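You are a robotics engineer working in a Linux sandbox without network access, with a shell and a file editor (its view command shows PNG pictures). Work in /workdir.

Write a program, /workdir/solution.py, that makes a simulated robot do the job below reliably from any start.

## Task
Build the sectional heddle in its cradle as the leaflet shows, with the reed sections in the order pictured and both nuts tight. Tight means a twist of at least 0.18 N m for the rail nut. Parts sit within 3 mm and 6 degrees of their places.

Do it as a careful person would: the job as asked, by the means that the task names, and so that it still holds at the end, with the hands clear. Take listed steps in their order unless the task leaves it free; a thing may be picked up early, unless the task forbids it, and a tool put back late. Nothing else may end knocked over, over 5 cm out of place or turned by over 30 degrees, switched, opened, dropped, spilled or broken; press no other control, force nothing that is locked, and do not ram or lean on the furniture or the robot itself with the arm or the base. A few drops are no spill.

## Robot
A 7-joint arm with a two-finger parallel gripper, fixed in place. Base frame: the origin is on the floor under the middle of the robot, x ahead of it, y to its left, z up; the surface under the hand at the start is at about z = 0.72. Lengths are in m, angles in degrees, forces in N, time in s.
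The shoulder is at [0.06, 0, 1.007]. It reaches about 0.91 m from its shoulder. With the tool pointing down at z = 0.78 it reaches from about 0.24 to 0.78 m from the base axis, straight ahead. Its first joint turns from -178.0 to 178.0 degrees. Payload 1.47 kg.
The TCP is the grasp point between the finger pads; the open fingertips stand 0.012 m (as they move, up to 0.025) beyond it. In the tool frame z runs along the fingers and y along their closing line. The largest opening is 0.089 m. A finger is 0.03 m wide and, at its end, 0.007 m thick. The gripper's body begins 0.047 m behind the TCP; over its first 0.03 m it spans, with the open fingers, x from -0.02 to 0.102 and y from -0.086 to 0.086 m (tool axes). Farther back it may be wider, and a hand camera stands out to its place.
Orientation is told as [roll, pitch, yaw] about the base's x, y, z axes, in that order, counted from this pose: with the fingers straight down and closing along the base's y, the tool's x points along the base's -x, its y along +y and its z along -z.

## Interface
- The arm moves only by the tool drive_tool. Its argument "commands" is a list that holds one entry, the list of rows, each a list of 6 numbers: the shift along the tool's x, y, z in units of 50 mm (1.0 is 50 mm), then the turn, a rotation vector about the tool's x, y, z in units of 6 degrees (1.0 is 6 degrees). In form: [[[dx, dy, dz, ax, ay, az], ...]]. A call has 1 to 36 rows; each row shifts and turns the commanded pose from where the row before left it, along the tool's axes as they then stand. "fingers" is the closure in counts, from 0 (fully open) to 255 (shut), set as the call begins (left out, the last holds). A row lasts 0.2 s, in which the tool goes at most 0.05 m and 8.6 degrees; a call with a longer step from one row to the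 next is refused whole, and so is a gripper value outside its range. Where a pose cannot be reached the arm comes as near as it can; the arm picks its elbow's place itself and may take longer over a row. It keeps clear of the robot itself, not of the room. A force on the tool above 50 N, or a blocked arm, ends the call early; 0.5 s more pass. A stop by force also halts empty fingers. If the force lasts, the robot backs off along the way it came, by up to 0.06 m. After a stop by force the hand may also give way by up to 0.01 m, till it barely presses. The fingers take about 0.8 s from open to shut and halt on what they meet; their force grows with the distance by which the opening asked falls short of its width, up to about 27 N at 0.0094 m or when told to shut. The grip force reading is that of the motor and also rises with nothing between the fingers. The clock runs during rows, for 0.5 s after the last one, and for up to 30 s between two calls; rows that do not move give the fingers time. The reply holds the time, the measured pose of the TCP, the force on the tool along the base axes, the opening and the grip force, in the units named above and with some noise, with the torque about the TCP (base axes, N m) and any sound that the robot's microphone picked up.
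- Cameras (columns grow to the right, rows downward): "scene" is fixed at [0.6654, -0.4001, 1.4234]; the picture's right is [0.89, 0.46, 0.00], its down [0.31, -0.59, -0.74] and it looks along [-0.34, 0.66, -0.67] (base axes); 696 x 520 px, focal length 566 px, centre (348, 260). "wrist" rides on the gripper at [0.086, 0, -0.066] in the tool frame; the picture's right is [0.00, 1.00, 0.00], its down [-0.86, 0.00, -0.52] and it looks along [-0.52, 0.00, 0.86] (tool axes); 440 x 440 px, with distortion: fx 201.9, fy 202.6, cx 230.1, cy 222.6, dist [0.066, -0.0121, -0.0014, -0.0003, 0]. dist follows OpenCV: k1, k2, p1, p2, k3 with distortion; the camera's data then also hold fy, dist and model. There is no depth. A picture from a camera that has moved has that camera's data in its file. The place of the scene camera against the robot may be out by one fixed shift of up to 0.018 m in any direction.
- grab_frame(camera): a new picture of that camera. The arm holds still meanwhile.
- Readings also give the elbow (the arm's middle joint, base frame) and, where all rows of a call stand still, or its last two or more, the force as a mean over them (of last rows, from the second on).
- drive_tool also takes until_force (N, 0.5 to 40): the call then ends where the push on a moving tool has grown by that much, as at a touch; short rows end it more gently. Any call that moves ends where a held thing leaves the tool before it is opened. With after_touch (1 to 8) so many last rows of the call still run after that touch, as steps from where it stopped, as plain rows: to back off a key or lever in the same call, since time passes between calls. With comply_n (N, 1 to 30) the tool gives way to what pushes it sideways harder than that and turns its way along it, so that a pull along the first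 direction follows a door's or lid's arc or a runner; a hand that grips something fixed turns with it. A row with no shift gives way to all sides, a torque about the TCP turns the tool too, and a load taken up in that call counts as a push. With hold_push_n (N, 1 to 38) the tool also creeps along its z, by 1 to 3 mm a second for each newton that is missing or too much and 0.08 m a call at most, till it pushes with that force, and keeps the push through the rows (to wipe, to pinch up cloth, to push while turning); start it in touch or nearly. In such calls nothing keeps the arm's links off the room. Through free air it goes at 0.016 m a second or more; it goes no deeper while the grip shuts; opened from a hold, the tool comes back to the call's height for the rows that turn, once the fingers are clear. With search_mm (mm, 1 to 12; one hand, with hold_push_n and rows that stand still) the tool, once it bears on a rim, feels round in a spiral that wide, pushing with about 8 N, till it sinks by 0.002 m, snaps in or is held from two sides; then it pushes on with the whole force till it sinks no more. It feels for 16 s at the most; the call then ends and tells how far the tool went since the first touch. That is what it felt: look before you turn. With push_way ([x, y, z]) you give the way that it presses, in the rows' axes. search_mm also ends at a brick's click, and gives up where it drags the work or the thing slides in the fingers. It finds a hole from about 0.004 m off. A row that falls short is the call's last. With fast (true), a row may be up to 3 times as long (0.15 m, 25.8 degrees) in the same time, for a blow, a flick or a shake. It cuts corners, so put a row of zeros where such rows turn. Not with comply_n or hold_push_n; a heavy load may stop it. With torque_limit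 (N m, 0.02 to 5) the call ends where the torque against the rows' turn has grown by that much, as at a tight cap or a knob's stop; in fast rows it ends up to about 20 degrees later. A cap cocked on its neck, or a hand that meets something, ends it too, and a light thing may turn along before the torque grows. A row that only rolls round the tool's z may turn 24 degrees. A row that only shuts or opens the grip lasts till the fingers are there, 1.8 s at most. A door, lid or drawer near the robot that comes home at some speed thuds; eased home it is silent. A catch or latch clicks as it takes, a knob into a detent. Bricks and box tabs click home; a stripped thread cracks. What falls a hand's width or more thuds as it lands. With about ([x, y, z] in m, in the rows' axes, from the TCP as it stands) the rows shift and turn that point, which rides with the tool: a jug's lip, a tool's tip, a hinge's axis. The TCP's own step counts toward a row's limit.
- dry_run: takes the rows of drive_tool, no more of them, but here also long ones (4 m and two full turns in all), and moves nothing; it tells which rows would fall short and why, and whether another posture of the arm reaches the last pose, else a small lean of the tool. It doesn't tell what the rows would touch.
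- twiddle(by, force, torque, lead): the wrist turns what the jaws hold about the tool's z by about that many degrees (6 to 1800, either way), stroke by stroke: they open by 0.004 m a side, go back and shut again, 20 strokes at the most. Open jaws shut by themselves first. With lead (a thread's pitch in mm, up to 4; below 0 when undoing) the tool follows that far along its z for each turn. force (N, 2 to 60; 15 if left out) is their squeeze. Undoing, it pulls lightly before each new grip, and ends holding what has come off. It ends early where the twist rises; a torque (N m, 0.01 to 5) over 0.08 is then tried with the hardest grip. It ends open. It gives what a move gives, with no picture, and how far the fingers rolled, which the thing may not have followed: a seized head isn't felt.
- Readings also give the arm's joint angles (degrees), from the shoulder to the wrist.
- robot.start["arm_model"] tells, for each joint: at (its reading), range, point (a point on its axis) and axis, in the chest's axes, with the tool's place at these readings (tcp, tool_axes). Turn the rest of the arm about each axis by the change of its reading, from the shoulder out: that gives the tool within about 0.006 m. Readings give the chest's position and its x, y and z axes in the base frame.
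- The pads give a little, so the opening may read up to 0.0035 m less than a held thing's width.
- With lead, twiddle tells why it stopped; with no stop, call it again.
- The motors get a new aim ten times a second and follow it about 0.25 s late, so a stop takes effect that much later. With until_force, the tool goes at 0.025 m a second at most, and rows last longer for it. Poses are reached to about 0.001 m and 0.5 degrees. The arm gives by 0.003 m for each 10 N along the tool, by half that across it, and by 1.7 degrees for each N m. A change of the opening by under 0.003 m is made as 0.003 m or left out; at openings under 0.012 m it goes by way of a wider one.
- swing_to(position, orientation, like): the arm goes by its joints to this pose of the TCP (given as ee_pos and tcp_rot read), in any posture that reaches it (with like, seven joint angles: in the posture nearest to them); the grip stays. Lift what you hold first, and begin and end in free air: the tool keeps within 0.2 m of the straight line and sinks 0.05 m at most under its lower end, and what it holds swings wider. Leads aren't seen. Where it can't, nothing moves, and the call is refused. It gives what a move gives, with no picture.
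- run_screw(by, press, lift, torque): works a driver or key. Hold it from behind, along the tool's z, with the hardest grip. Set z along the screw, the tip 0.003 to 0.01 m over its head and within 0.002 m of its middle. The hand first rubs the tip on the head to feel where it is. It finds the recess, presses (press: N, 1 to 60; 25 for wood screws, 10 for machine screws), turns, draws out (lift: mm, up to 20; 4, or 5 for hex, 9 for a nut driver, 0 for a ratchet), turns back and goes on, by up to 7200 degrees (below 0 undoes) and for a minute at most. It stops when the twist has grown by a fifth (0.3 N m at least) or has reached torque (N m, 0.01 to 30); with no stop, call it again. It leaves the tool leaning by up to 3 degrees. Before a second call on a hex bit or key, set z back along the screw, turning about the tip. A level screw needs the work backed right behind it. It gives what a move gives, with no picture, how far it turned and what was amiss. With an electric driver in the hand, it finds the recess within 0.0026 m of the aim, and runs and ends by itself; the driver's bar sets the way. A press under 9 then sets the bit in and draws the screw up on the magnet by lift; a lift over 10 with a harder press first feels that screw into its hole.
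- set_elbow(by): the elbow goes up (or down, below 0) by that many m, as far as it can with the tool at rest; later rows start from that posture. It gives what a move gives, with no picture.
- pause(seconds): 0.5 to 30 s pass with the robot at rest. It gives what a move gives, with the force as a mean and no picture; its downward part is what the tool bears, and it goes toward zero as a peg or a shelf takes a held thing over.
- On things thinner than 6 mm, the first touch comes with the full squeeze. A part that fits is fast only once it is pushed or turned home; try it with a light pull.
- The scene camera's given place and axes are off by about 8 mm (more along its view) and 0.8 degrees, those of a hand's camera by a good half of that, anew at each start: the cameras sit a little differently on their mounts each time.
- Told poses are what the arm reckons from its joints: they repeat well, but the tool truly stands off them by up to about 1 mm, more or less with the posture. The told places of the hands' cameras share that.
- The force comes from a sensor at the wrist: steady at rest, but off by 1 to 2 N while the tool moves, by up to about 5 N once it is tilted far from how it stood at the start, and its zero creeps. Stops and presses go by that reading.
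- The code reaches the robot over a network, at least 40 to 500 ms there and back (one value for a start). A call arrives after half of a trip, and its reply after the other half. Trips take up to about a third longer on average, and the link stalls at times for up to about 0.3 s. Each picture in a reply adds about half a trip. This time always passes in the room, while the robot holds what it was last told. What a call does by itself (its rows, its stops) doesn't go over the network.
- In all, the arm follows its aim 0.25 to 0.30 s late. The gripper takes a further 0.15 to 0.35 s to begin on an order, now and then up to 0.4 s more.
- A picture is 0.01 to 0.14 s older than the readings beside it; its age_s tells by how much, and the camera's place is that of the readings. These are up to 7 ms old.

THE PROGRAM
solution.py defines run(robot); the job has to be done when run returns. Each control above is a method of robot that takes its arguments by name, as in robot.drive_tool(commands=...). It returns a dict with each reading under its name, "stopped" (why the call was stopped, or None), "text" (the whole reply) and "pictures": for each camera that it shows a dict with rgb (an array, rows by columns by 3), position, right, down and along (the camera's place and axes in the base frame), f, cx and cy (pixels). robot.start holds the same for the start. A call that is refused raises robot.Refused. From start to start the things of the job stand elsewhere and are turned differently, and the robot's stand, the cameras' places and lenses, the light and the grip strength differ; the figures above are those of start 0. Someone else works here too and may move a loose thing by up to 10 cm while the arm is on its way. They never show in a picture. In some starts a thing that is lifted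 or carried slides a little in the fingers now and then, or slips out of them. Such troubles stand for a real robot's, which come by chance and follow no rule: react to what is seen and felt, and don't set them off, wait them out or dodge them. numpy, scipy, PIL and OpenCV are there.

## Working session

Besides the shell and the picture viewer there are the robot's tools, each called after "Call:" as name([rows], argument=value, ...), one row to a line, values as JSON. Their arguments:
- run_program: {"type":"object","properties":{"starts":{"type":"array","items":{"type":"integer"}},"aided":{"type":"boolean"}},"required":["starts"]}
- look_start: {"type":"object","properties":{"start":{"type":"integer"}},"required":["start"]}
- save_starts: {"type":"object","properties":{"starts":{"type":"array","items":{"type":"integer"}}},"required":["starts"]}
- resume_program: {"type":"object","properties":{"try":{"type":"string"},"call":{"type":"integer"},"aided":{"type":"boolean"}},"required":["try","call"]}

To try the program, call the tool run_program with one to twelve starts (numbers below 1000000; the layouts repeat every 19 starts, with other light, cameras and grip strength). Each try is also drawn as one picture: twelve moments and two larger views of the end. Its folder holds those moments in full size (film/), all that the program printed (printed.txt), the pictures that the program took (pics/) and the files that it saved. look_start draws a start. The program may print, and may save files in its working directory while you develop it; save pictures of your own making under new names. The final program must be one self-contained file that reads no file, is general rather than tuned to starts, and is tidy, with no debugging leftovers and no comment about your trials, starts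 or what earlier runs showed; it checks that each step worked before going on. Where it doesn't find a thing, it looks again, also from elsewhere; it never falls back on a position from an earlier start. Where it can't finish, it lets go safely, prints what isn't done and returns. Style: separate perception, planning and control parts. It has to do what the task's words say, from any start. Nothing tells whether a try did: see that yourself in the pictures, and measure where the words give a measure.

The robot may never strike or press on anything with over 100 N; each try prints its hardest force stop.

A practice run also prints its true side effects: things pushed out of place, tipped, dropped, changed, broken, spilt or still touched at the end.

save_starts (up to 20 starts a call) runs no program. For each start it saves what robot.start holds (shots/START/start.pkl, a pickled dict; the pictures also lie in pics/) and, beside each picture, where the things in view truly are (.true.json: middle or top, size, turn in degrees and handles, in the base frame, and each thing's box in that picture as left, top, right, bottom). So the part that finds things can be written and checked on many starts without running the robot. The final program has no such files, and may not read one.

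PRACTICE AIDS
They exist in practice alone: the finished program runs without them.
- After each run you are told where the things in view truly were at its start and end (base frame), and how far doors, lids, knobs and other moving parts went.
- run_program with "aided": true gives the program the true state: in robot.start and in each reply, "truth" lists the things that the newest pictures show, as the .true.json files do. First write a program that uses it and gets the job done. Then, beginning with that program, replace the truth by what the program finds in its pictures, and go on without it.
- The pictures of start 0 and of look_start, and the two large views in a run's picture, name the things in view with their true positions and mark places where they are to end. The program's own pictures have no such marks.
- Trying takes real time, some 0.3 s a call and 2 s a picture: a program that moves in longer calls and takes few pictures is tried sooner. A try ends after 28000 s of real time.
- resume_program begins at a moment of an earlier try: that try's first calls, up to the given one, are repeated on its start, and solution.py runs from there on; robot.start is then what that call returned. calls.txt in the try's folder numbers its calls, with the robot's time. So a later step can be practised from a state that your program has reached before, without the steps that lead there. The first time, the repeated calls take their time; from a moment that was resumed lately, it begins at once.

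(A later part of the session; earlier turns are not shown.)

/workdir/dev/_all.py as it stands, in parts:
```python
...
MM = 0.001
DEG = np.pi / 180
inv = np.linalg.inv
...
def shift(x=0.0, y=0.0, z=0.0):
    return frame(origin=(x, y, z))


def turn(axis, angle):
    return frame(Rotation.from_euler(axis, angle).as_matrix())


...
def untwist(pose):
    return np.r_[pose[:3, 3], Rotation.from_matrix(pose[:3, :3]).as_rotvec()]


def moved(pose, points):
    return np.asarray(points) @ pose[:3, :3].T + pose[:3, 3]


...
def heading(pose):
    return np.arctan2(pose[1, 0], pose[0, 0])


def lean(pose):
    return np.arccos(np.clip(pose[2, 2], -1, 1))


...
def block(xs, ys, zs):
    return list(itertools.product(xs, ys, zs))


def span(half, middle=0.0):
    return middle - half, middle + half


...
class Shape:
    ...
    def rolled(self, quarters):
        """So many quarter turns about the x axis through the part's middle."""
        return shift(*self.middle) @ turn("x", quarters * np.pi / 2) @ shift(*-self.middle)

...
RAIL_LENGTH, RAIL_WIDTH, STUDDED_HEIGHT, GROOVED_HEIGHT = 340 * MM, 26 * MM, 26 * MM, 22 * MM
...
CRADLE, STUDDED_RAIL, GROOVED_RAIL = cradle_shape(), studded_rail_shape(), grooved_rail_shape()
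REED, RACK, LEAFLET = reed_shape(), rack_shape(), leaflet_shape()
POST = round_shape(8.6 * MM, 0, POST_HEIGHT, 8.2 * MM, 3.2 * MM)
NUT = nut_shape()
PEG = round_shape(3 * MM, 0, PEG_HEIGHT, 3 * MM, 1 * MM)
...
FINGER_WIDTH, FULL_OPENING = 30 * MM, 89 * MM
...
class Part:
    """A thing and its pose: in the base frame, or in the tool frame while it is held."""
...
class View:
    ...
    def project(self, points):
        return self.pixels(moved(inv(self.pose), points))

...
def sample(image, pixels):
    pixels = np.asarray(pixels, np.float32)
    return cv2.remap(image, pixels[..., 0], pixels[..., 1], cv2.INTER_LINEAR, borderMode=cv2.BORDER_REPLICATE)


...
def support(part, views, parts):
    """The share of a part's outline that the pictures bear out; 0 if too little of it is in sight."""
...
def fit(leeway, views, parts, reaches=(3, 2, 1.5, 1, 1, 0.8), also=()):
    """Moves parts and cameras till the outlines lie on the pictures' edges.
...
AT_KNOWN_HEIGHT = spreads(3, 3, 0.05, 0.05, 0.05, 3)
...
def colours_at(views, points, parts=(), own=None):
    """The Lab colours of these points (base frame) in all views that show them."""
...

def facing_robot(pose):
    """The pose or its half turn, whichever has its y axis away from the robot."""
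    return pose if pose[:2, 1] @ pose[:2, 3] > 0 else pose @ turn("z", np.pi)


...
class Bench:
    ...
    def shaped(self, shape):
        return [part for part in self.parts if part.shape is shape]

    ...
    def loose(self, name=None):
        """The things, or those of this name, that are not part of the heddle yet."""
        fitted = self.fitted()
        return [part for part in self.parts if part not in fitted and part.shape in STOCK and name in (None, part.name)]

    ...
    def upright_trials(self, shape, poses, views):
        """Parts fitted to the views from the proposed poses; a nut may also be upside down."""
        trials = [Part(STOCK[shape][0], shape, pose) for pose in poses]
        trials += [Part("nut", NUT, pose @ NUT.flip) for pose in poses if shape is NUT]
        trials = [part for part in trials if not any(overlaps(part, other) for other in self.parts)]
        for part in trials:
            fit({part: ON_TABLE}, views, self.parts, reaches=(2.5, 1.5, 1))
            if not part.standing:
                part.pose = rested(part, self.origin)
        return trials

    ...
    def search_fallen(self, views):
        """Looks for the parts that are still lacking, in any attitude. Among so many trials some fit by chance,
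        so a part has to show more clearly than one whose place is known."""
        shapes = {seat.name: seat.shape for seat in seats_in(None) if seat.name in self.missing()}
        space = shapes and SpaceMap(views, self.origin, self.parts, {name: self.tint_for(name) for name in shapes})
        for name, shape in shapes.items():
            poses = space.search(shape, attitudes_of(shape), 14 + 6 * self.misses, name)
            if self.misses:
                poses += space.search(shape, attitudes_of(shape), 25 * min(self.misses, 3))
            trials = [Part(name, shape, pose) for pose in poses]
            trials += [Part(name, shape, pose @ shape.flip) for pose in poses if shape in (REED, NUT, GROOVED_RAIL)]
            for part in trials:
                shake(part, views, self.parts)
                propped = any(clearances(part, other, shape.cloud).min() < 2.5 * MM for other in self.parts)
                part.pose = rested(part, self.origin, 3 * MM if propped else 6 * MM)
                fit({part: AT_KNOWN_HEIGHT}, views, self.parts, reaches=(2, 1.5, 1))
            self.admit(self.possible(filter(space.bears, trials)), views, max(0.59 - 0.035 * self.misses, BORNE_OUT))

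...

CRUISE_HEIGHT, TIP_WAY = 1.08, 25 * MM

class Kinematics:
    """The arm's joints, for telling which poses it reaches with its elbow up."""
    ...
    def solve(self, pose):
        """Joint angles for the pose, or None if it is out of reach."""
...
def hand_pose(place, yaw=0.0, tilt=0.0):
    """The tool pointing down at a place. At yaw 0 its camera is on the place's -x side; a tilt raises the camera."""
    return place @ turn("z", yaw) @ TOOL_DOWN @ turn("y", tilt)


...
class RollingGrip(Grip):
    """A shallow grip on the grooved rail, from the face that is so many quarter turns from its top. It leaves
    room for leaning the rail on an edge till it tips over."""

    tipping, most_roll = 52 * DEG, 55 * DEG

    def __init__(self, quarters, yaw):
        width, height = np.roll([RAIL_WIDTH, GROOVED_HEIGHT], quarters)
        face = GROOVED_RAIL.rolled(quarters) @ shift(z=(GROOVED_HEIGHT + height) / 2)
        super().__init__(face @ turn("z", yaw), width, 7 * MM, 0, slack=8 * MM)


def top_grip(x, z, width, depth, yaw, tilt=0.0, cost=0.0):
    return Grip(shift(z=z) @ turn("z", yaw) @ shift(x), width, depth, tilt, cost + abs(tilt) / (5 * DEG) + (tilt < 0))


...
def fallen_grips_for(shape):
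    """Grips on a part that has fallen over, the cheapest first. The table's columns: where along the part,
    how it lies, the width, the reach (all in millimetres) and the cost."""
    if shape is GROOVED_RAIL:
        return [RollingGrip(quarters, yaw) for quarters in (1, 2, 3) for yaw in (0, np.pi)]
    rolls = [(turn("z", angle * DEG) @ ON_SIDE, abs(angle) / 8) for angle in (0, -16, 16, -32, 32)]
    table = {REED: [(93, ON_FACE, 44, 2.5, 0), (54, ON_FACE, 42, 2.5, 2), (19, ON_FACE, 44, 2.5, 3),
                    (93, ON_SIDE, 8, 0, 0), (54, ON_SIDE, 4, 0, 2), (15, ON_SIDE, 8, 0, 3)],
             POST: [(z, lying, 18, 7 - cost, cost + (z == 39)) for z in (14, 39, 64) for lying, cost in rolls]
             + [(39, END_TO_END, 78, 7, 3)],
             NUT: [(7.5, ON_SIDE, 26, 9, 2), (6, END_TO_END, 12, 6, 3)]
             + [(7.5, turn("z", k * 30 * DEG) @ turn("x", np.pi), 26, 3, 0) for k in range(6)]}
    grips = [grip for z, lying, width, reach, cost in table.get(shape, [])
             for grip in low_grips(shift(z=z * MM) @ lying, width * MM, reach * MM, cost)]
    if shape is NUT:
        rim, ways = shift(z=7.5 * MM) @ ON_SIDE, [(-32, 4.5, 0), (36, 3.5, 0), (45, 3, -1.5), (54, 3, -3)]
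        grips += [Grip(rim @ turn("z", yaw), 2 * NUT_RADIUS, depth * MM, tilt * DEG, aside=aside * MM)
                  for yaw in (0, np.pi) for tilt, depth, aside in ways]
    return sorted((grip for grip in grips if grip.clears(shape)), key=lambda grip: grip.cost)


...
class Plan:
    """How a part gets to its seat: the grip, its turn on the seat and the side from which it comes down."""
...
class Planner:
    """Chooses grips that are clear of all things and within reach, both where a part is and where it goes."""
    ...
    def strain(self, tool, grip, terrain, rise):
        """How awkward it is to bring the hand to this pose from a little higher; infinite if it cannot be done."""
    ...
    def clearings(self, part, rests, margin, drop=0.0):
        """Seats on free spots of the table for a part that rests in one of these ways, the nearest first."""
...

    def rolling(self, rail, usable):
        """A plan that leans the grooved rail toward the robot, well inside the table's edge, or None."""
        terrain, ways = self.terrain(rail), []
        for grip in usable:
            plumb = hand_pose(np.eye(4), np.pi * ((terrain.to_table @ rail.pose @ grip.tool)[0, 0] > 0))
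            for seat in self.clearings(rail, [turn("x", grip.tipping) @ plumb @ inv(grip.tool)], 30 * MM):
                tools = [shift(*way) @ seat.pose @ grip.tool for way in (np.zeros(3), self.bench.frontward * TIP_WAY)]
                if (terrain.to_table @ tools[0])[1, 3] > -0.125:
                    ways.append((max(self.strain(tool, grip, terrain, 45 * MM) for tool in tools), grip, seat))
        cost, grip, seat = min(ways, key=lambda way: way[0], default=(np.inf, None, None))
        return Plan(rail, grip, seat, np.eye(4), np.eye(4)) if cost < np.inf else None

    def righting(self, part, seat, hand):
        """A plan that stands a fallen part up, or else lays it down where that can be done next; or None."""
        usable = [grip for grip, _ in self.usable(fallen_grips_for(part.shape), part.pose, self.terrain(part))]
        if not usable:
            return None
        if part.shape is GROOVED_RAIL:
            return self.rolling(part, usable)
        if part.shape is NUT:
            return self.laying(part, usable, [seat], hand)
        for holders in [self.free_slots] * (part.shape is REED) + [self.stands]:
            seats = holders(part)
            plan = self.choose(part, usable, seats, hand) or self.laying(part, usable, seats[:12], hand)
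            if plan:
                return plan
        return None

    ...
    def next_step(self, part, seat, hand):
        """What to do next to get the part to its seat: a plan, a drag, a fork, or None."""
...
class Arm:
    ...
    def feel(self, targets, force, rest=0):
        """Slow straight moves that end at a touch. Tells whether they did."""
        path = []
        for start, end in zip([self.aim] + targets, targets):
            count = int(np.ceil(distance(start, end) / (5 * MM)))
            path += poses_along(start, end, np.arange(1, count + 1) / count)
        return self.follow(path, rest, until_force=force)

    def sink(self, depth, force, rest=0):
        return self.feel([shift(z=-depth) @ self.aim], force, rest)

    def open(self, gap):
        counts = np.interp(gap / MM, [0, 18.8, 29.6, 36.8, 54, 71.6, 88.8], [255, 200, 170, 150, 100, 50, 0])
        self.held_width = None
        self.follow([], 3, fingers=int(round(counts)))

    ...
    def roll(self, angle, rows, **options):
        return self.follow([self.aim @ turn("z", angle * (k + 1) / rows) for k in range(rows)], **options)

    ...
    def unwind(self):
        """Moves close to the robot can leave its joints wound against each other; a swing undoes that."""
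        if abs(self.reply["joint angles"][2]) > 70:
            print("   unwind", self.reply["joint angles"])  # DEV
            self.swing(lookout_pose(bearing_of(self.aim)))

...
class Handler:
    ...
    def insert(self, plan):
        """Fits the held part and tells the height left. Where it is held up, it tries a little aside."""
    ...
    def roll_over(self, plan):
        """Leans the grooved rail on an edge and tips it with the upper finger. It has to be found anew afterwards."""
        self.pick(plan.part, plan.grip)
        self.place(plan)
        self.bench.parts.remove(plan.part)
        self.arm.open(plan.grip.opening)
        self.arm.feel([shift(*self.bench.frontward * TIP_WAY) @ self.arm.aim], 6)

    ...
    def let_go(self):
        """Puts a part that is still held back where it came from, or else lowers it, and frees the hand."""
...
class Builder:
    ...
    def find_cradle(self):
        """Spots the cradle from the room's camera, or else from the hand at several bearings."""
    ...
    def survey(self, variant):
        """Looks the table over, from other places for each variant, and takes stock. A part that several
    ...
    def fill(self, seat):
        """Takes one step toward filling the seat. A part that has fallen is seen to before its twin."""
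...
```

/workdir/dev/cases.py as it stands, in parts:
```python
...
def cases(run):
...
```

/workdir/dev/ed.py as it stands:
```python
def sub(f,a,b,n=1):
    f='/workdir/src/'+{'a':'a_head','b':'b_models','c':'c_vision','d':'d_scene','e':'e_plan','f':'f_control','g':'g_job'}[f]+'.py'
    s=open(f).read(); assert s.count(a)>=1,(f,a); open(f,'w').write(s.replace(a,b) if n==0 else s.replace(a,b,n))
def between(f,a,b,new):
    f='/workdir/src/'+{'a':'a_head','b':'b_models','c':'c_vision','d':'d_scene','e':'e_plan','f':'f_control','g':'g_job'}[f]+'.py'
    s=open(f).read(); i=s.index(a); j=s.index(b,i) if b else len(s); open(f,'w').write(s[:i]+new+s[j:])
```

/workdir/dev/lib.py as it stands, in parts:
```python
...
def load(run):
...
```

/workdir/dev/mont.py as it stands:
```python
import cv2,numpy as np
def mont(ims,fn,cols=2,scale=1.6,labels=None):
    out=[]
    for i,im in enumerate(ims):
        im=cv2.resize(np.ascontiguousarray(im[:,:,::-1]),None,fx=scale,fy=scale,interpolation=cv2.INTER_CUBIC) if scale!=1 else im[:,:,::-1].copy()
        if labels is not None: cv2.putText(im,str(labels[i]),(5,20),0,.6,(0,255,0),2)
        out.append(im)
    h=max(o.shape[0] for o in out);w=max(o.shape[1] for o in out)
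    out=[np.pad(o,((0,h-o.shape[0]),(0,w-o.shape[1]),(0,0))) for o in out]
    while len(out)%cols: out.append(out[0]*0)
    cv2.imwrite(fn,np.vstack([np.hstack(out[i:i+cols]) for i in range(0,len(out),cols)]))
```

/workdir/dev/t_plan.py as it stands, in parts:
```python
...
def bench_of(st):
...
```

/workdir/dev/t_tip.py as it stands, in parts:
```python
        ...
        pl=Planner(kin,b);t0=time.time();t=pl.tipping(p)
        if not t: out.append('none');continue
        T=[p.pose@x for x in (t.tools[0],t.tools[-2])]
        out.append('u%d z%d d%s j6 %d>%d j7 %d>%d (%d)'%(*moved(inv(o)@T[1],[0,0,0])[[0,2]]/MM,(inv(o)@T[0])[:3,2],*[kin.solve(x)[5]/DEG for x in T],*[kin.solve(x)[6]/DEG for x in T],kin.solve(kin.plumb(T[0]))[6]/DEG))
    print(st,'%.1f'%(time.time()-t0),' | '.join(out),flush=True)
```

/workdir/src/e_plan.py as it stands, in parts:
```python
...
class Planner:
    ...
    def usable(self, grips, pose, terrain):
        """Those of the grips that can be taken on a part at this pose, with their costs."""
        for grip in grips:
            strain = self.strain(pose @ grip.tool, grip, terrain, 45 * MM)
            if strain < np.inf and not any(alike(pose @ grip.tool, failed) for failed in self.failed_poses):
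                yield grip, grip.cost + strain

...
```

View /workdir/v/v.png

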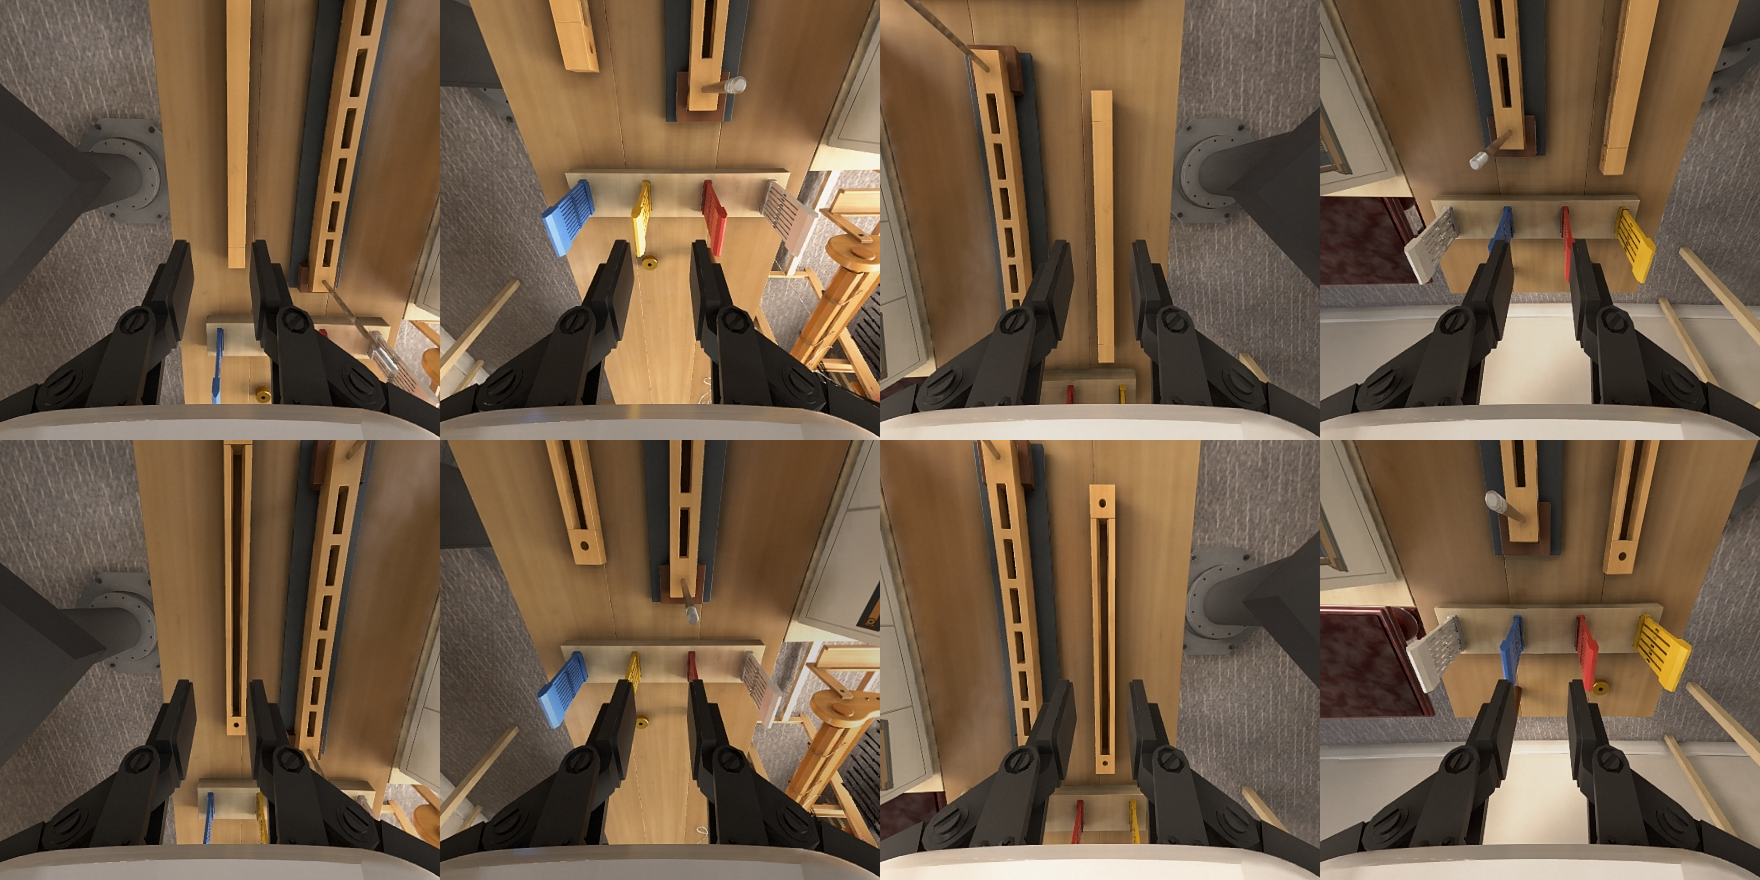

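```bash
cd /workdir && cat > /tmp/t2.py <<'E'
import sys; sys.path.insert(0,'/workdir/dev')
from cases import *
arm,L,V=load('041_start5');C=pickle.load(open('/workdir/runs/041_start5/cases.pkl','rb'))
c=C[1];arm.hand_camera.error=c['error']
views=[V[i] for i in range(c['first'],c['last']) if i in V]
p=Part('g',GROOVED_RAIL,c['origin']@shift(.0007,-.003)@inv(c['origin'])@c['at']);fit({p:AT_KNOWN_HEIGHT},views,[]);print(support(p,views,[]))
ims=[]
for k in (4,9,5,10):
    xs,ys=np.meshgrid(np.arange(-180,180,.25)*MM,np.arange(-20,20,.25)*MM)
    px=views[k].project(moved(p.pose,np.c_[xs.ravel(),ys.ravel(),0*xs.ravel()])).reshape(*xs.shape,2)
    im=sample(views[k].rgb,px)[...,::-1].copy();ims.append(im)
    prof=sample(views[k].lab,px)[...,0]
    col=prof[:,600:840].mean(1);row=prof[72:88].mean(0)
    from scipy.signal import find_peaks
    print(k,(ys[:,0]/MM)[find_peaks(abs(np.gradient(col)),1)[0]],(xs[0]/MM)[find_peaks(abs(np.gradient(row)),1)[0]])
cv2.imwrite('/workdir/v/v.png',np.vstack(ims))
E
python3 /tmp/t2.py
```

```text
0.9603672160337968
4 [-13.25  -6.5   -5.25  -4.25   3.75   6.75  13.25] [-170.   -169.5  -159.   -157.5  -156.5  -155.   -152.75 -150.75 -149.5  -148.75 -141.75 -141.   -140.    134.    141.5 ]
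9 [-13.   -12.    -7.25  -6.25  -4.5    3.5    6.75  13.  ] [-170.   -169.5  -157.75 -156.75 -151.   -141.25 -135.75  139.75  141.25  141.75  148.5   149.    150.    150.75  152.25  156.5   157.5   158.25  168.25  169.75  170.5 ]
5 [] [-170.5 -157.5 -151.  -141. ]
10 [] [140.75 150.5  152.25 157.25 169.   170.  ]
```

View /workdir/v/v.png

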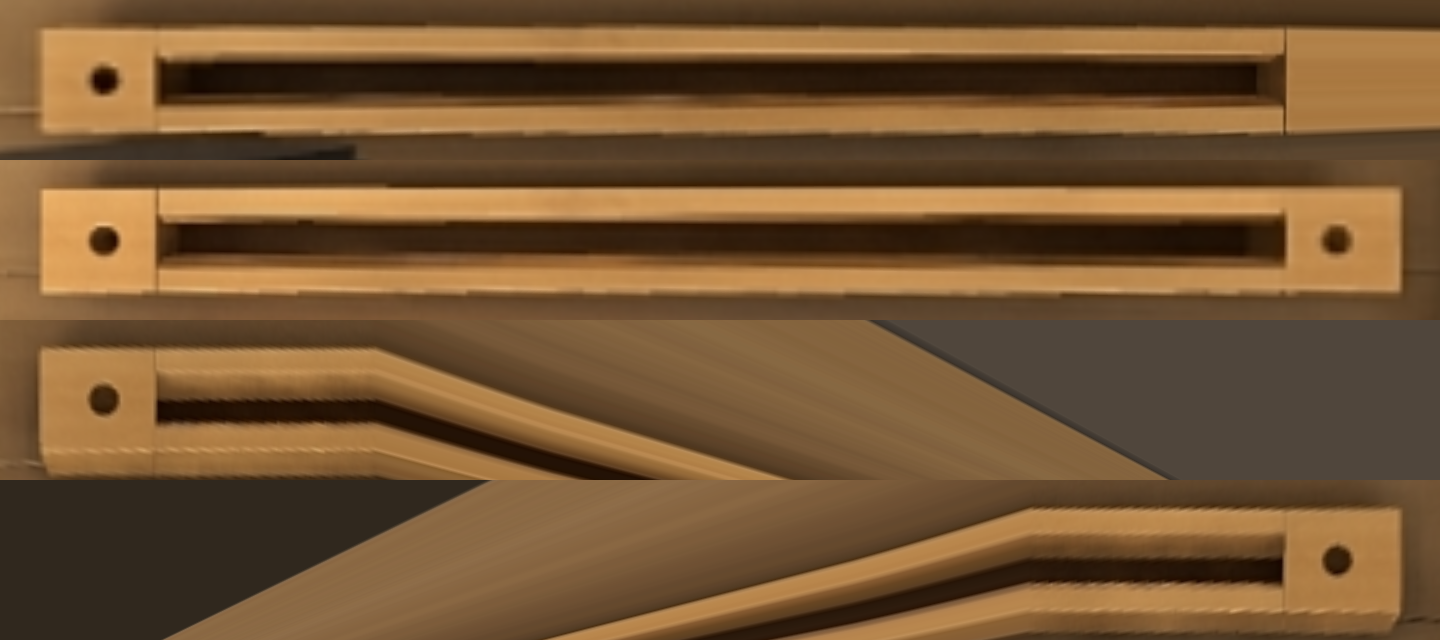

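```bash
cd /workdir && cat > /tmp/e2.py <<'E'
import sys; sys.path.insert(0,'/workdir/dev')
from ed import *
sub('d','''def facing_robot(pose):''','''def upside_down(rail, views, parts):
    """Whether the face that is taken for the grooved rail's top has the dark groove along its middle."""
    xs = np.linspace(-0.12, 0.12, 25)
    middle, sides = (colours_at(views, moved(rail.pose, block(xs, ys, [GROOVED_HEIGHT])), [rail, *parts], rail)[:, 0]
                     for ys in ([0], span(10 * MM)))
    print("   groove", np.median(middle) / np.median(sides)) if min(len(middle), len(sides)) > 20 else None  # DEV
    return min(len(middle), len(sides)) > 20 and np.median(middle) < 0.7 * np.median(sides)


def facing_robot(pose):''')
sub('d','''                continue
            doubtful =''','''                continue
            if part.shape is GROOVED_RAIL and upside_down(part, views, self.parts):
                part.pose = part.pose @ part.shape.flip
            doubtful =''')
sub('d','''a nut may also be upside down."""''','''a nut may be upside down, a rail on its side."""''')
sub('d','''for pose in poses if shape is NUT]
''','''for pose in poses if shape is NUT]
        trials += [Part("grooved rail", shape, shift(z=(RAIL_WIDTH - GROOVED_HEIGHT) / 2) @ pose @ shape.rolled(1))
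                   for pose in poses if shape is GROOVED_RAIL]
''')
sub('d','(REED, NUT, GROOVED_RAIL)]','(REED, NUT)]')
between('e','    tipping, most_roll = 52','def top_grip','''    most_roll = 58 * DEG

    def __init__(self, quarters, yaw, x, tilt):
        width, height = np.roll([RAIL_WIDTH, GROOVED_HEIGHT], quarters)
        face = GROOVED_RAIL.rolled(quarters) @ shift(x, 0, (GROOVED_HEIGHT + height) / 2)
        depth = 6 * MM - FINGER_WIDTH / 4 * np.sin(abs(tilt))
        super().__init__(face @ turn("z", yaw), width, depth, tilt, abs(x) / (30 * MM) + abs(tilt) / (5 * DEG))
        self.face, self.tipping = face, np.arctan2(width, height) + (7 if quarters == 2 else 9) * DEG


''')
sub('e','''        return [RollingGrip(quarters, yaw) for quarters in (1, 2, 3) for yaw in (0, np.pi)]
''','''        return [RollingGrip(quarters, yaw, x * MM, 0) for x in (0, -40, 40, -80, 80)
                for quarters in (1, 2, 3) for yaw in (0, np.pi)]
''')
E
python3 /tmp/e2.py; cat dev/t_plan.py | head -50; cat dev/t_tip.py | head -40
```

```text
from lib import *
def bench_of(st):
    T=truth(st); g=lambda n:[t for t in T if t['name']==n]
    P=lambda t:upright(*t['centre'][:2],.72,t['yaw']*DEG)
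    ps=g('end post');c=facing_robot(upright(*np.mean([p['centre'][:2] for p in ps],0),.72,ps[0]['yaw']*DEG))@shift(y=-.03) if len(ps)==2 else facing_robot(P(g('heddle cradle')[0])); b=Bench(c)
    b.parts=[Part('cradle',CRADLE,c),Part('leaflet',LEAFLET,c@shift(y=.143))]
    b.parts+=[Part('studded rail',STUDDED_RAIL,P(t)) for t in g('studded rail')]+[Part('grooved rail',GROOVED_RAIL,P(t)) for t in g('grooved rail')]
    b.parts+=[Part('nut',NUT,P(t)) for t in g('rail nut')]
    for s,cols in((-1,'yellow red blue white'),(1,'blue yellow red white')):
        b.parts+=[Part('rack',RACK,c@shift(s*.265,-.0224)),Part('post',POST,c@shift(s*.37,.03))]
        b.parts+=[Part(k+' reed',REED,c@shift(s*.265,-.0224+y,.003)) for k,y in zip(cols.split(),SLOT_YS)]
    return b
if __name__=='__main__':
  for st in map(int,sys.argv[1:] or range(19)):
    b=bench_of(st);k=Kinematics(pickle.load(open(f'/workdir/shots/{st}/start.pkl','rb')));pl=Planner(k,b);hand=hand_pose(b.origin@shift(z=.2))
    out=[];t=time.time()
    def do(plan,tag):
        global hand
        if plan.part.shape is POST: b.parts.append(Part('peg',PEG,plan.part.pose))
        out.append('%s%s/%d/%d'%(tag,'' if not plan.grip.tilt else '*%d'%round(plan.grip.tilt/DEG),round(heading(inv(b.origin)@plan.part.pose@plan.grip.tool)/DEG/15)*15%360,round(heading(plan.turned@plan.grip.tool)/DEG)%360))
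        plan.part.pose=plan.seat.pose@plan.turned;hand=plan.part.pose@plan.grip.tool
    for i in range(12):
        seat=b.seats()[i]
        for nut in b.loose('nut'):
            plan=pl.awkward(nut) and pl.relocation(nut,hand)
            if plan: do(plan,'MOVE%s->%s'%((moved(inv(b.origin),nut.pose[:3,3])[:2]*1000).round(),plan.seat.on_base[:2,3]*1000))
        for part in sorted(b.loose(seat.name),key=lambda p:distance(p.pose,seat.pose)):
            plan=pl.fitting(part,seat,hand)
            if plan: do(plan,seat.name[0]); break
        else: out.append('FAIL '+seat.name+str(len(b.loose(seat.name))))
    print(st,round(time.time()-t),' '.join(out),flush=True)
from lib import *
from t_plan import bench_of
for st in range(19):
    kin=Kinematics(pickle.load(open(f'/workdir/shots/{st}/start.pkl','rb')));out=[]
    for v,z,ang in (43,12.5,-71),(52,11,-66),(30,20,-70):
        b=bench_of(st);o=b.origin;p=b.shaped(STUDDED_RAIL)[0]
        p.pose=o@shift(0,v*MM,z*MM)@turn('x',ang*DEG);p.pose=rested(p,o)
        pl=Planner(kin,b);t0=time.time();t=pl.tipping(p)
        if not t: out.append('none');continue
        T=[p.pose@x for x in (t.tools[0],t.tools[-2])]
        out.append('u%d z%d d%s j6 %d>%d j7 %d>%d (%d)'%(*moved(inv(o)@T[1],[0,0,0])[[0,2]]/MM,(inv(o)@T[0])[:3,2],*[kin.solve(x)[5]/DEG for x in T],*[kin.solve(x)[6]/DEG for x in T],kin.solve(kin.plumb(T[0]))[6]/DEG))
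    print(st,'%.1f'%(time.time()-t0),' | '.join(out),flush=True)
```

```bash
cd /workdir && cat > /tmp/e3.py <<'E'
import sys; sys.path.insert(0,'/workdir/dev')
from ed import *
between('e','    most_roll = 58','def top_grip','''    most_roll = 60 * DEG

    def __init__(self, quarters, yaw, x):
        width, height = np.roll([RAIL_WIDTH, GROOVED_HEIGHT], quarters)
        face = GROOVED_RAIL.rolled(quarters) @ shift(x, 0, (GROOVED_HEIGHT + height) / 2)
        super().__init__(face @ turn("z", yaw), width, 6 * MM, 0, abs(x) / (30 * MM), slack=5 * MM)
        self.tipping = (52 if width < height else 58) * DEG


''')
sub('e','RollingGrip(quarters, yaw, x * MM, 0)','RollingGrip(quarters, yaw, x * MM)')
between('e','    def rolling(self','    def righting','''    def rolling(self, rail, usable):
        """A plan that leans the grooved rail toward the robot, well inside the table's edge, or None."""
        terrain, ways = self.terrain(rail), []
        for grip in usable:
            plumb = hand_pose(np.eye(4), np.pi * ((terrain.to_table @ rail.pose @ grip.tool)[0, 0] > 0))
            seats = self.clearings(rail, [turn("x", grip.tipping) @ plumb @ inv(grip.tool)], 24 * MM, 3 * MM)
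            for seat in [seat for seat in seats if -0.12 < moved(seat.on_base, rail.shape.middle)[1] < 0]:
                tools = [shift(*self.bench.frontward * way) @ seat.pose @ grip.tool for way in (0, TIP_WAY)]
                ways.append((grip.cost + max(self.strain(tool, grip, terrain, 45 * MM) for tool in tools), grip, seat))
        cost, grip, seat = min(ways, key=lambda way: way[0], default=(np.inf, None, None))
        return Plan(rail, grip, seat, np.eye(4), np.eye(4)) if cost < np.inf else None

''')
sub('f','''        self.arm.open(plan.grip.opening)
        self.arm.feel([shift(*self.bench.front''','''        self.arm.sink(3 * MM, 2)
        self.arm.open(plan.grip.opening)
        self.arm.feel([shift(*self.bench.front''')
sub('e','1.08, 25 * MM','1.08, 15 * MM')
E
python3 /tmp/e3.py; cat > dev/t_roll.py <<'E'
from lib import *
from t_plan import bench_of
def stacked(st):
    b=bench_of(st)
    for i in range(9):
        seat=b.seats()[i];ps=b.loose(seat.name)
        if ps:
            if ps[0].shape is POST: b.parts.append(Part('peg',PEG,ps[0].pose))
            ps[0].pose=seat.pose
        else: b.parts.append(Part(seat.name,seat.shape,seat.pose))
    b.parts=[p for p in b.parts if p.shape is not GROOVED_RAIL];return b
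if __name__=='__main__':
  for st in range(19):
    kin=Kinematics(pickle.load(open(f'/workdir/shots/{st}/start.pkl','rb')));out=[]
    for q in 1,2:
        b=stacked(st);o=b.origin;p=Part('grooved rail',GROOVED_RAIL,o@shift(0,-.09,.002*(q%2))@GROOVED_RAIL.rolled(q));b.parts.append(p)
        pl=Planner(kin,b);t0=time.time();t=pl.next_step(p,b.seats()[9],hand_pose(o))
        if not isinstance(t,Plan) or t.part is not p: out.append(str(t));continue
        T=t.seat.pose@t.grip.tool
        out.append('%s %s'%(moved(inv(o)@T,[0,0,0])/MM,(kin.solve(T)/DEG).round()))
    print(st,o[:2,3],round(heading(o)/DEG),'%.1f'%(time.time()-t0),' | '.join(out),flush=True)
E
python3 dev/t_roll.py
```

```text
0 [0.42 0.3 ] -45 2.0 [  80.   -110.6    39.67] [ 18.   7.   0. 161. 147.  42.  98.] | [ 110.   -110.79   35.97] [  8.  13.   0. 160. 140.  53.  95.]
1 [0.38 0.48] -45 2.0 [   0.   -110.6    39.67] [  63.   18.    0.  143. -155.   34.   80.] | [   0.   -110.79   35.97] [  65.   20.    0.  146. -156.   45.   83.]
2 [0.28 0.45] -45 2.1 [   0.   -110.6    39.67] [  80.   10.    0.  157. -137.   42.   79.] | [   0.   -110.79   35.97] [  84.   14.    0.  159. -137.   52.   84.]
3 [0.46 0.12] -90 2.1 [-110.   -110.6    39.67] [  56.   10.    0.  157. -114.   46.   75.] | [-110.   -110.79   35.97] [  61.   14.    0.  158. -114.   54.   81.]
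4 [0.38 0.34] -45 3.3 [-110.   -110.6    39.67] [  73.    8.    0.  161. -146.   42.   82.] | <lib.Drag object at 0x7fd7a85092b0>
5 [0.35 0.45] -45 2.2 [   0.   -110.6    39.67] [  66.   12.    0.  153. -153.   38.   81.] | [   0.   -110.79   35.97] [  69.   15.    0.  155. -153.   49.   85.]
6 [0.46 0.12] -90 1.9 [-110.   -110.6    39.67] [  56.   10.    0.  157. -114.   46.   75.] | [-110.   -110.79   35.97] [  61.   14.    0.  158. -114.   54.   81.]
7 [0.42 0.3 ] -45 2.6 <lib.Drag object at 0x7fd7a85f5310> | <lib.Drag object at 0x7fd7a85f5590>
8 [ 0.46 -0.08] -90 3.2 <lib.Drag object at 0x7fd79ea162c0> | <lib.Drag object at 0x7fd79ea15f30>
9 [0.35 0.45] -45 1.7 [ -70.   -110.6    39.67] [  77.   16.    0.  147. -137.   38.   75.] | [ -70.   -110.79   35.97] [  81.   18.    0.  149. -139.   48.   80.]
10 [0.38 0.41] -45 2.0 [ -30.   -140.6    39.67] [  65.    8.    0.  159. -155.   41.   83.] | [ -40.   -110.79   35.97] [  67.   15.    0.  156. -155.   50.   85.]
11 [0.28 0.45] -45 2.1 [   0.   -110.6    39.67] [  80.   10.    0.  157. -137.   42.   79.] | [   0.   -110.79   35.97] [  84.   13.    0.  159. -137.   52.   84.]
12 [ 0.46 -0.03] -90 3.7 <lib.Plan object at 0x7fd795b3cd70> | <lib.Plan object at 0x7fd795b3d310>
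13 [0.38 0.41] -45 1.9 [ -30.   -140.6    39.67] [  65.    8.    0.  159. -155.   41.   83.] | [ -40.   -110.79   35.97] [  67.   15.    0.  156. -155.   50.   85.]
14 [0.38 0.34] -45 3.1 [-110.   -110.6    39.67] [  73.    8.    0.  161. -146.   42.   82.] | <lib.Drag object at 0x7fd79ea309e0>
15 [0.42 0.45] -45 1.9 [ -40.   -140.6    39.67] [  63.   14.    0.  150. -156.   37.   82.] | [ -70.   -110.79   35.97] [  68.   20.    0.  145. -152.   45.   82.]
16 [0.45 0.41] -45 1.8 [-110.   -110.6    39.67] [  64.   18.    0.  143. -153.   34.   79.] | [-110.   -110.79   35.97] [  66.   20.    0.  146. -154.   45.   83.]
17 [0.38 0.41] -45 2.1 [ -30.   -140.6    39.67] [  65.    8.    0.  159. -155.   41.   84.] | [ -40.   -110.79   35.97] [  67.   15.    0.  156. -155.   50.   86.]
18 [0.28 0.45] -45 1.9 [   0.   -110.6    39.67] [  80.   10.    0.  157. -137.   42.   79.] | [   0.   -110.79   35.97] [  84.   13.    0.  159. -137.   52.   84.]
```

```bash
cd /workdir && sed -i 's/for x in (0, -40, 40, -80, 80)$/for x in (0, -40, 40, -80, 80, -130, 130)/' src/e_plan.py && python3 dev/t_roll.py | grep "^\(4\|7\|8\|12\|14\) " ; cat > dev/x_roll.py <<'E'
def run(robot):
    b=Builder(robot);b.find_cradle();b.survey(0);h=b.handler;arm=b.arm;B=b.bench
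    b.fill(B.seats()[0])
    for k in range(7):
        rail=B.shaped(GROOVED_RAIL)[0];print('RAIL',untwist(inv(B.origin)@rail.pose)/U,round(lean(rail.pose)/DEG),rail.share,len(REC.log))
        if k and rail.standing: return print('The heddle: rail stands after',k)
        arm.unwind()
        try:
            if k: b.fill(B.seats()[9])
            grips=[g for g,_ in b.planner.usable([RollingGrip(0,y,x*MM) for y in (0,np.pi) for x in (0,-40,40,-80,80,-130,130)],rail.pose,b.planner.terrain(rail))]
            plan=b.planner.rolling(rail,grips);print('roll',len(grips),plan and untwist(plan.seat.on_base)/U,len(REC.log))
            if not plan: return
            h.roll_over(plan)
        except Setback as e: print('Setback:',e,len(REC.log))
        h.let_go();b.survey(k+1)
E
python3 dev/build.py roll rec
```

```text
4 [0.38 0.34] -45 2.8 [-110.   -110.6    39.67] [  73.    8.    0.  161. -146.   42.   82.] | [-130.   -110.79   35.97] [  81.   12.    0.  161. -141.   53.   85.]
7 [0.42 0.3 ] -45 3.1 <lib.Drag object at 0x7f05ca0092b0> | <lib.Drag object at 0x7f05ca0f5310>
8 [ 0.46 -0.08] -90 2.9 [ 130.   -110.6    39.67] [-54.   8.   0. 160. 117.  46. 103.] | [ 130.   -110.79   35.97] [-59.  13.   0. 160. 117.  55.  97.]
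12 [ 0.46 -0.03] -90 4.4 <lib.Plan object at 0x7f05cf786050> | <lib.Plan object at 0x7f05cf7863d0>
14 [0.38 0.34] -45 2.8 [-110.   -110.6    39.67] [  73.    8.    0.  161. -146.   42.   82.] | [-130.   -110.79   35.97] [  81.   12.    0.  161. -141.   53.   85.]
2543 lines
```

Call:
run_program(starts=[0,3,5,9], aided=true)

```text
start 0: the program ran to its end; ended at 602 s after 251 calls; force stops 0; side effects: none; picture: runs/042_start0/film.png
truly, at the start (base frame, m): studded rail middle [0.453, 0.405, 0.789], turned -41.0 degrees; blue reed section middle [0.24, 0.502, 0.775], turned -45.0 degrees; white reed section middle [0.668, 0.181, 0.775], turned -45.0 degrees; yellow reed section middle [0.134, 0.396, 0.775], turned -45.0 degrees; yellow reed section middle [0.562, 0.074, 0.775], turned -45.0 degrees; white reed section middle [0.293, 0.555, 0.775], turned -45.0 degrees; blue reed section middle [0.509, 0.021, 0.775], turned -45.0 degrees; end post middle [0.177, 0.587, 0.759], turned -45.0 degrees; end post middle [0.7, 0.064, 0.759], turned -45.0 degrees; grooved rail middle [0.32, 0.211, 0.731], turned 146.0 degrees; rail nut middle [0.105, 0.529, 0.726], turned -154.0 degrees; rail nut middle [0.681, 0.023, 0.726], turned -113.0 degrees; red reed section middle [0.187, 0.449, 0.775], turned -45.0 degrees; heddle cradle middle [0.417, 0.304, 0.73], turned -45.0 degrees
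truly, at the end (base frame, m): studded rail middle [0.418, 0.304, 0.797], turned -45.0 degrees; blue reed section middle [0.24, 0.502, 0.775], turned -45.0 degrees; white reed section middle [0.668, 0.181, 0.775], turned -45.0 degrees; yellow reed section middle [0.134, 0.396, 0.775], turned -45.0 degrees; yellow reed section middle [0.562, 0.074, 0.775], turned -45.0 degrees; white reed section middle [0.293, 0.555, 0.775], turned -45.0 degrees; blue reed section middle [0.509, 0.021, 0.775], turned -45.0 degrees; end post middle [0.177, 0.587, 0.759], turned -45.0 degrees; end post middle [0.7, 0.064, 0.759], turned -45.0 degrees; grooved rail middle [0.372, 0.216, 0.731], turned 135.0 degrees; rail nut middle [0.105, 0.529, 0.726], turned -154.0 degrees; rail nut middle [0.681, 0.023, 0.726], turned -113.0 degrees; red reed section middle [0.187, 0.449, 0.775], turned -45.0 degrees; heddle cradle middle [0.417, 0.304, 0.73], turned -45.0 degrees; sectional heddle leaflet middle [0.577, 0.483, 0.853], turned -44.0 degrees
Setback: the grooved rail had to be rolled over 125 | Setback: the grooved rail had to be rolled over 173 | Setback: the grooved rail had to be rolled over 222 | The heddle: rail stands after 4
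cpu 69 calls 252 peak MB 220

start 3: the program ran to its end; ended at 571 s after 255 calls; force stops 0; side effects: none; picture: runs/042_start3/film.png
truly, at the start (base frame, m): studded rail middle [0.539, 0.079, 0.789], turned -87.0 degrees; blue reed section middle [0.475, 0.385, 0.775], turned -90.0 degrees; white reed section middle [0.55, -0.145, 0.775], turned -90.0 degrees; yellow reed section middle [0.325, 0.385, 0.775], turned -90.0 degrees; yellow reed section middle [0.4, -0.145, 0.775], turned -90.0 degrees; white reed section middle [0.55, 0.385, 0.775], turned -90.0 degrees; blue reed section middle [0.325, -0.145, 0.775], turned -90.0 degrees; end post middle [0.49, 0.49, 0.759], turned -90.0 degrees; end post middle [0.49, -0.25, 0.759], turned -90.0 degrees; grooved rail middle [0.36, 0.074, 0.731], turned -96.0 degrees; rail nut middle [0.579, 0.464, 0.726], turned -127.0 degrees; rail nut middle [0.389, -0.227, 0.726], turned 135.0 degrees; red reed section middle [0.475, -0.145, 0.775], turned -90.0 degrees; heddle cradle middle [0.46, 0.12, 0.73], turned -90.0 degrees; sectional heddle leaflet middle [0.704, 0.12, 0.853], turned -90.0 degrees
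truly, at the end (base frame, m): studded rail middle [0.46, 0.12, 0.797], turned -90.0 degrees; blue reed section middle [0.475, 0.385, 0.775], turned -90.0 degrees; white reed section middle [0.55, -0.145, 0.775], turned -90.0 degrees; yellow reed section middle [0.325, 0.385, 0.775], turned -90.0 degrees; yellow reed section middle [0.4, -0.145, 0.775], turned -90.0 degrees; white reed section middle [0.55, 0.385, 0.775], turned -90.0 degrees; blue reed section middle [0.325, -0.145, 0.775], turned -90.0 degrees; end post middle [0.49, 0.49, 0.759], turned -90.0 degrees; end post middle [0.49, -0.25, 0.759], turned -90.0 degrees; grooved rail middle [0.334, 0.15, 0.731], turned -91.0 degrees; rail nut middle [0.579, 0.464, 0.726], turned -127.0 degrees; rail nut middle [0.389, -0.227, 0.726], turned 135.0 degrees; red reed section middle [0.4, 0.385, 0.775], turned -90.0 degrees; heddle cradle middle [0.46, 0.12, 0.73], turned -90.0 degrees; sectional heddle leaflet middle [0.704, 0.12, 0.853], turned -90.0 degrees
Setback: the grooved rail had to be rolled over 126 | Setback: the grooved rail had to be rolled over 175 | Setback: the grooved rail had to be rolled over 224 | The heddle: rail stands after 4
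cpu 84 calls 256 peak MB 377

start 5: the program ran to its end; ended at 534 s after 263 calls; force stops 0; side effects: none; picture: runs/042_start5/film.png
truly, at the start (base frame, m): studded rail middle [0.421, 0.52, 0.789], turned -45.0 degrees; blue reed section middle [0.169, 0.644, 0.775], turned -45.0 degrees; white reed section middle [0.597, 0.322, 0.775], turned -45.0 degrees; yellow reed section middle [0.063, 0.537, 0.775], turned -45.0 degrees; yellow reed section middle [0.491, 0.216, 0.775], turned -45.0 degrees; white reed section middle [0.222, 0.697, 0.775], turned -45.0 degrees; blue reed section middle [0.438, 0.163, 0.775], turned -45.0 degrees; end post middle [0.106, 0.728, 0.759], turned -45.0 degrees; end post middle [0.629, 0.205, 0.759], turned -45.0 degrees; grooved rail middle [0.253, 0.385, 0.731], turned 126.0 degrees; rail nut middle [0.319, 0.562, 0.726], turned 128.0 degrees; rail nut middle [0.575, 0.126, 0.726], turned -6.0 degrees; heddle cradle middle [0.346, 0.446, 0.73], turned -45.0 degrees; red reed section middle [0.116, 0.59, 0.775], turned -45.0 degrees; red reed section middle [0.544, 0.269, 0.775], turned -45.0 degrees
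truly, at the end (base frame, m): studded rail middle [0.347, 0.446, 0.797], turned -45.0 degrees; blue reed section middle [0.169, 0.644, 0.775], turned -45.0 degrees; white reed section middle [0.597, 0.322, 0.775], turned -45.0 degrees; yellow reed section middle [0.063, 0.537, 0.775], turned -45.0 degrees; yellow reed section middle [0.491, 0.216, 0.775], turned -45.0 degrees; white reed section middle [0.222, 0.697, 0.775], turned -45.0 degrees; blue reed section middle [0.438, 0.163, 0.775], turned -45.0 degrees; end post middle [0.106, 0.728, 0.759], turned -45.0 degrees; end post middle [0.629, 0.205, 0.759], turned -45.0 degrees; grooved rail middle [0.238, 0.378, 0.731], turned 135.0 degrees; rail nut middle [0.021, 0.629, 0.726], turned 53.0 degrees; rail nut middle [0.575, 0.126, 0.726], turned -6.0 degrees; red reed section middle [0.116, 0.59, 0.775], turned -45.0 degrees; heddle cradle middle [0.346, 0.446, 0.73], turned -45.0 degrees; sectional heddle leaflet middle [0.519, 0.618, 0.853], turned -45.0 degrees
Setback: the grooved rail had to be rolled over 141 | Setback: the grooved rail had to be rolled over 188 | Setback: the grooved rail had to be rolled over 235 | The heddle: rail stands after 4
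cpu 69 calls 264 peak MB 220

start 9: the program ran to its end; ended at 91 s after 35 calls; force stops 0; side effects: none; picture: runs/042_start9/film.png
truly, at the start (base frame, m): studded rail middle [0.412, 0.502, 0.789], turned -41.0 degrees; blue reed section middle [0.169, 0.644, 0.775], turned -45.0 degrees; white reed section middle [0.597, 0.322, 0.775], turned -45.0 degrees; yellow reed section middle [0.063, 0.537, 0.775], turned -45.0 degrees; yellow reed section middle [0.491, 0.216, 0.775], turned -45.0 degrees; white reed section middle [0.222, 0.697, 0.775], turned -45.0 degrees; blue reed section middle [0.438, 0.163, 0.775], turned -45.0 degrees; end post middle [0.106, 0.728, 0.759], turned -45.0 degrees; end post middle [0.629, 0.205, 0.759], turned -45.0 degrees; grooved rail middle [0.273, 0.395, 0.731], turned -39.0 degrees; rail nut middle [0.223, 0.352, 0.726], turned -18.0 degrees; rail nut middle [0.575, 0.105, 0.726], turned 15.0 degrees; red reed section middle [0.116, 0.59, 0.775], turned -45.0 degrees
truly, at the end (base frame, m): studded rail middle [0.413, 0.503, 0.789], turned -41.0 degrees; blue reed section middle [0.169, 0.644, 0.775], turned -45.0 degrees; white reed section middle [0.597, 0.322, 0.775], turned -45.0 degrees; yellow reed section middle [0.063, 0.537, 0.775], turned -45.0 degrees; yellow reed section middle [0.491, 0.216, 0.775], turned -45.0 degrees; white reed section middle [0.222, 0.697, 0.775], turned -45.0 degrees; blue reed section middle [0.438, 0.163, 0.775], turned -45.0 degrees; end post middle [0.629, 0.205, 0.759], turned -45.0 degrees; grooved rail middle [0.273, 0.395, 0.731], turned -39.0 degrees; rail nut middle [0.223, 0.352, 0.726], turned -18.0 degrees; rail nut middle [0.575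, 0.105, 0.726], turned 15.0 degrees; heddle cradle middle [0.346, 0.446, 0.73], turned -45.0 degrees; sectional heddle leaflet middle [0.524, 0.608, 0.853], turned -45.0 degrees; red reed section middle [0.544, 0.269, 0.775], turned -45.0 degrees; red reed section middle [0.116, 0.59, 0.775], turned -45.0 degrees
  self.move(shift(z=height) @ self.aim, 0.015, rest)
    ~~~~~~~~~^^^^^^^^^^^^^^^^^^^^^^^^^^^^^^^^^^^^^^^^^
  File "solution.py", line 1988, in move
    self.follow(line(self.aim, target, step), rest)
    ~~~~~~~~~~~^^^^^^^^^^^^^^^^^^^^^^^^^^^^^^^^^^^^
  File "solution.py", line 1964, in follow
    touched = self.drive([untwist(inv(a) @ b) / spreads(50, 50, 50, 6, 6, 6)
                          for a, b in zip([self.aim] + chunk, chunk)], **options)
  File "solution.py", line 1949, in drive
    raise Setback("the part is not in the fingers")
<run_path>.Setback: the part is not in the fingers


cpu 25 calls 36 peak MB 220
```

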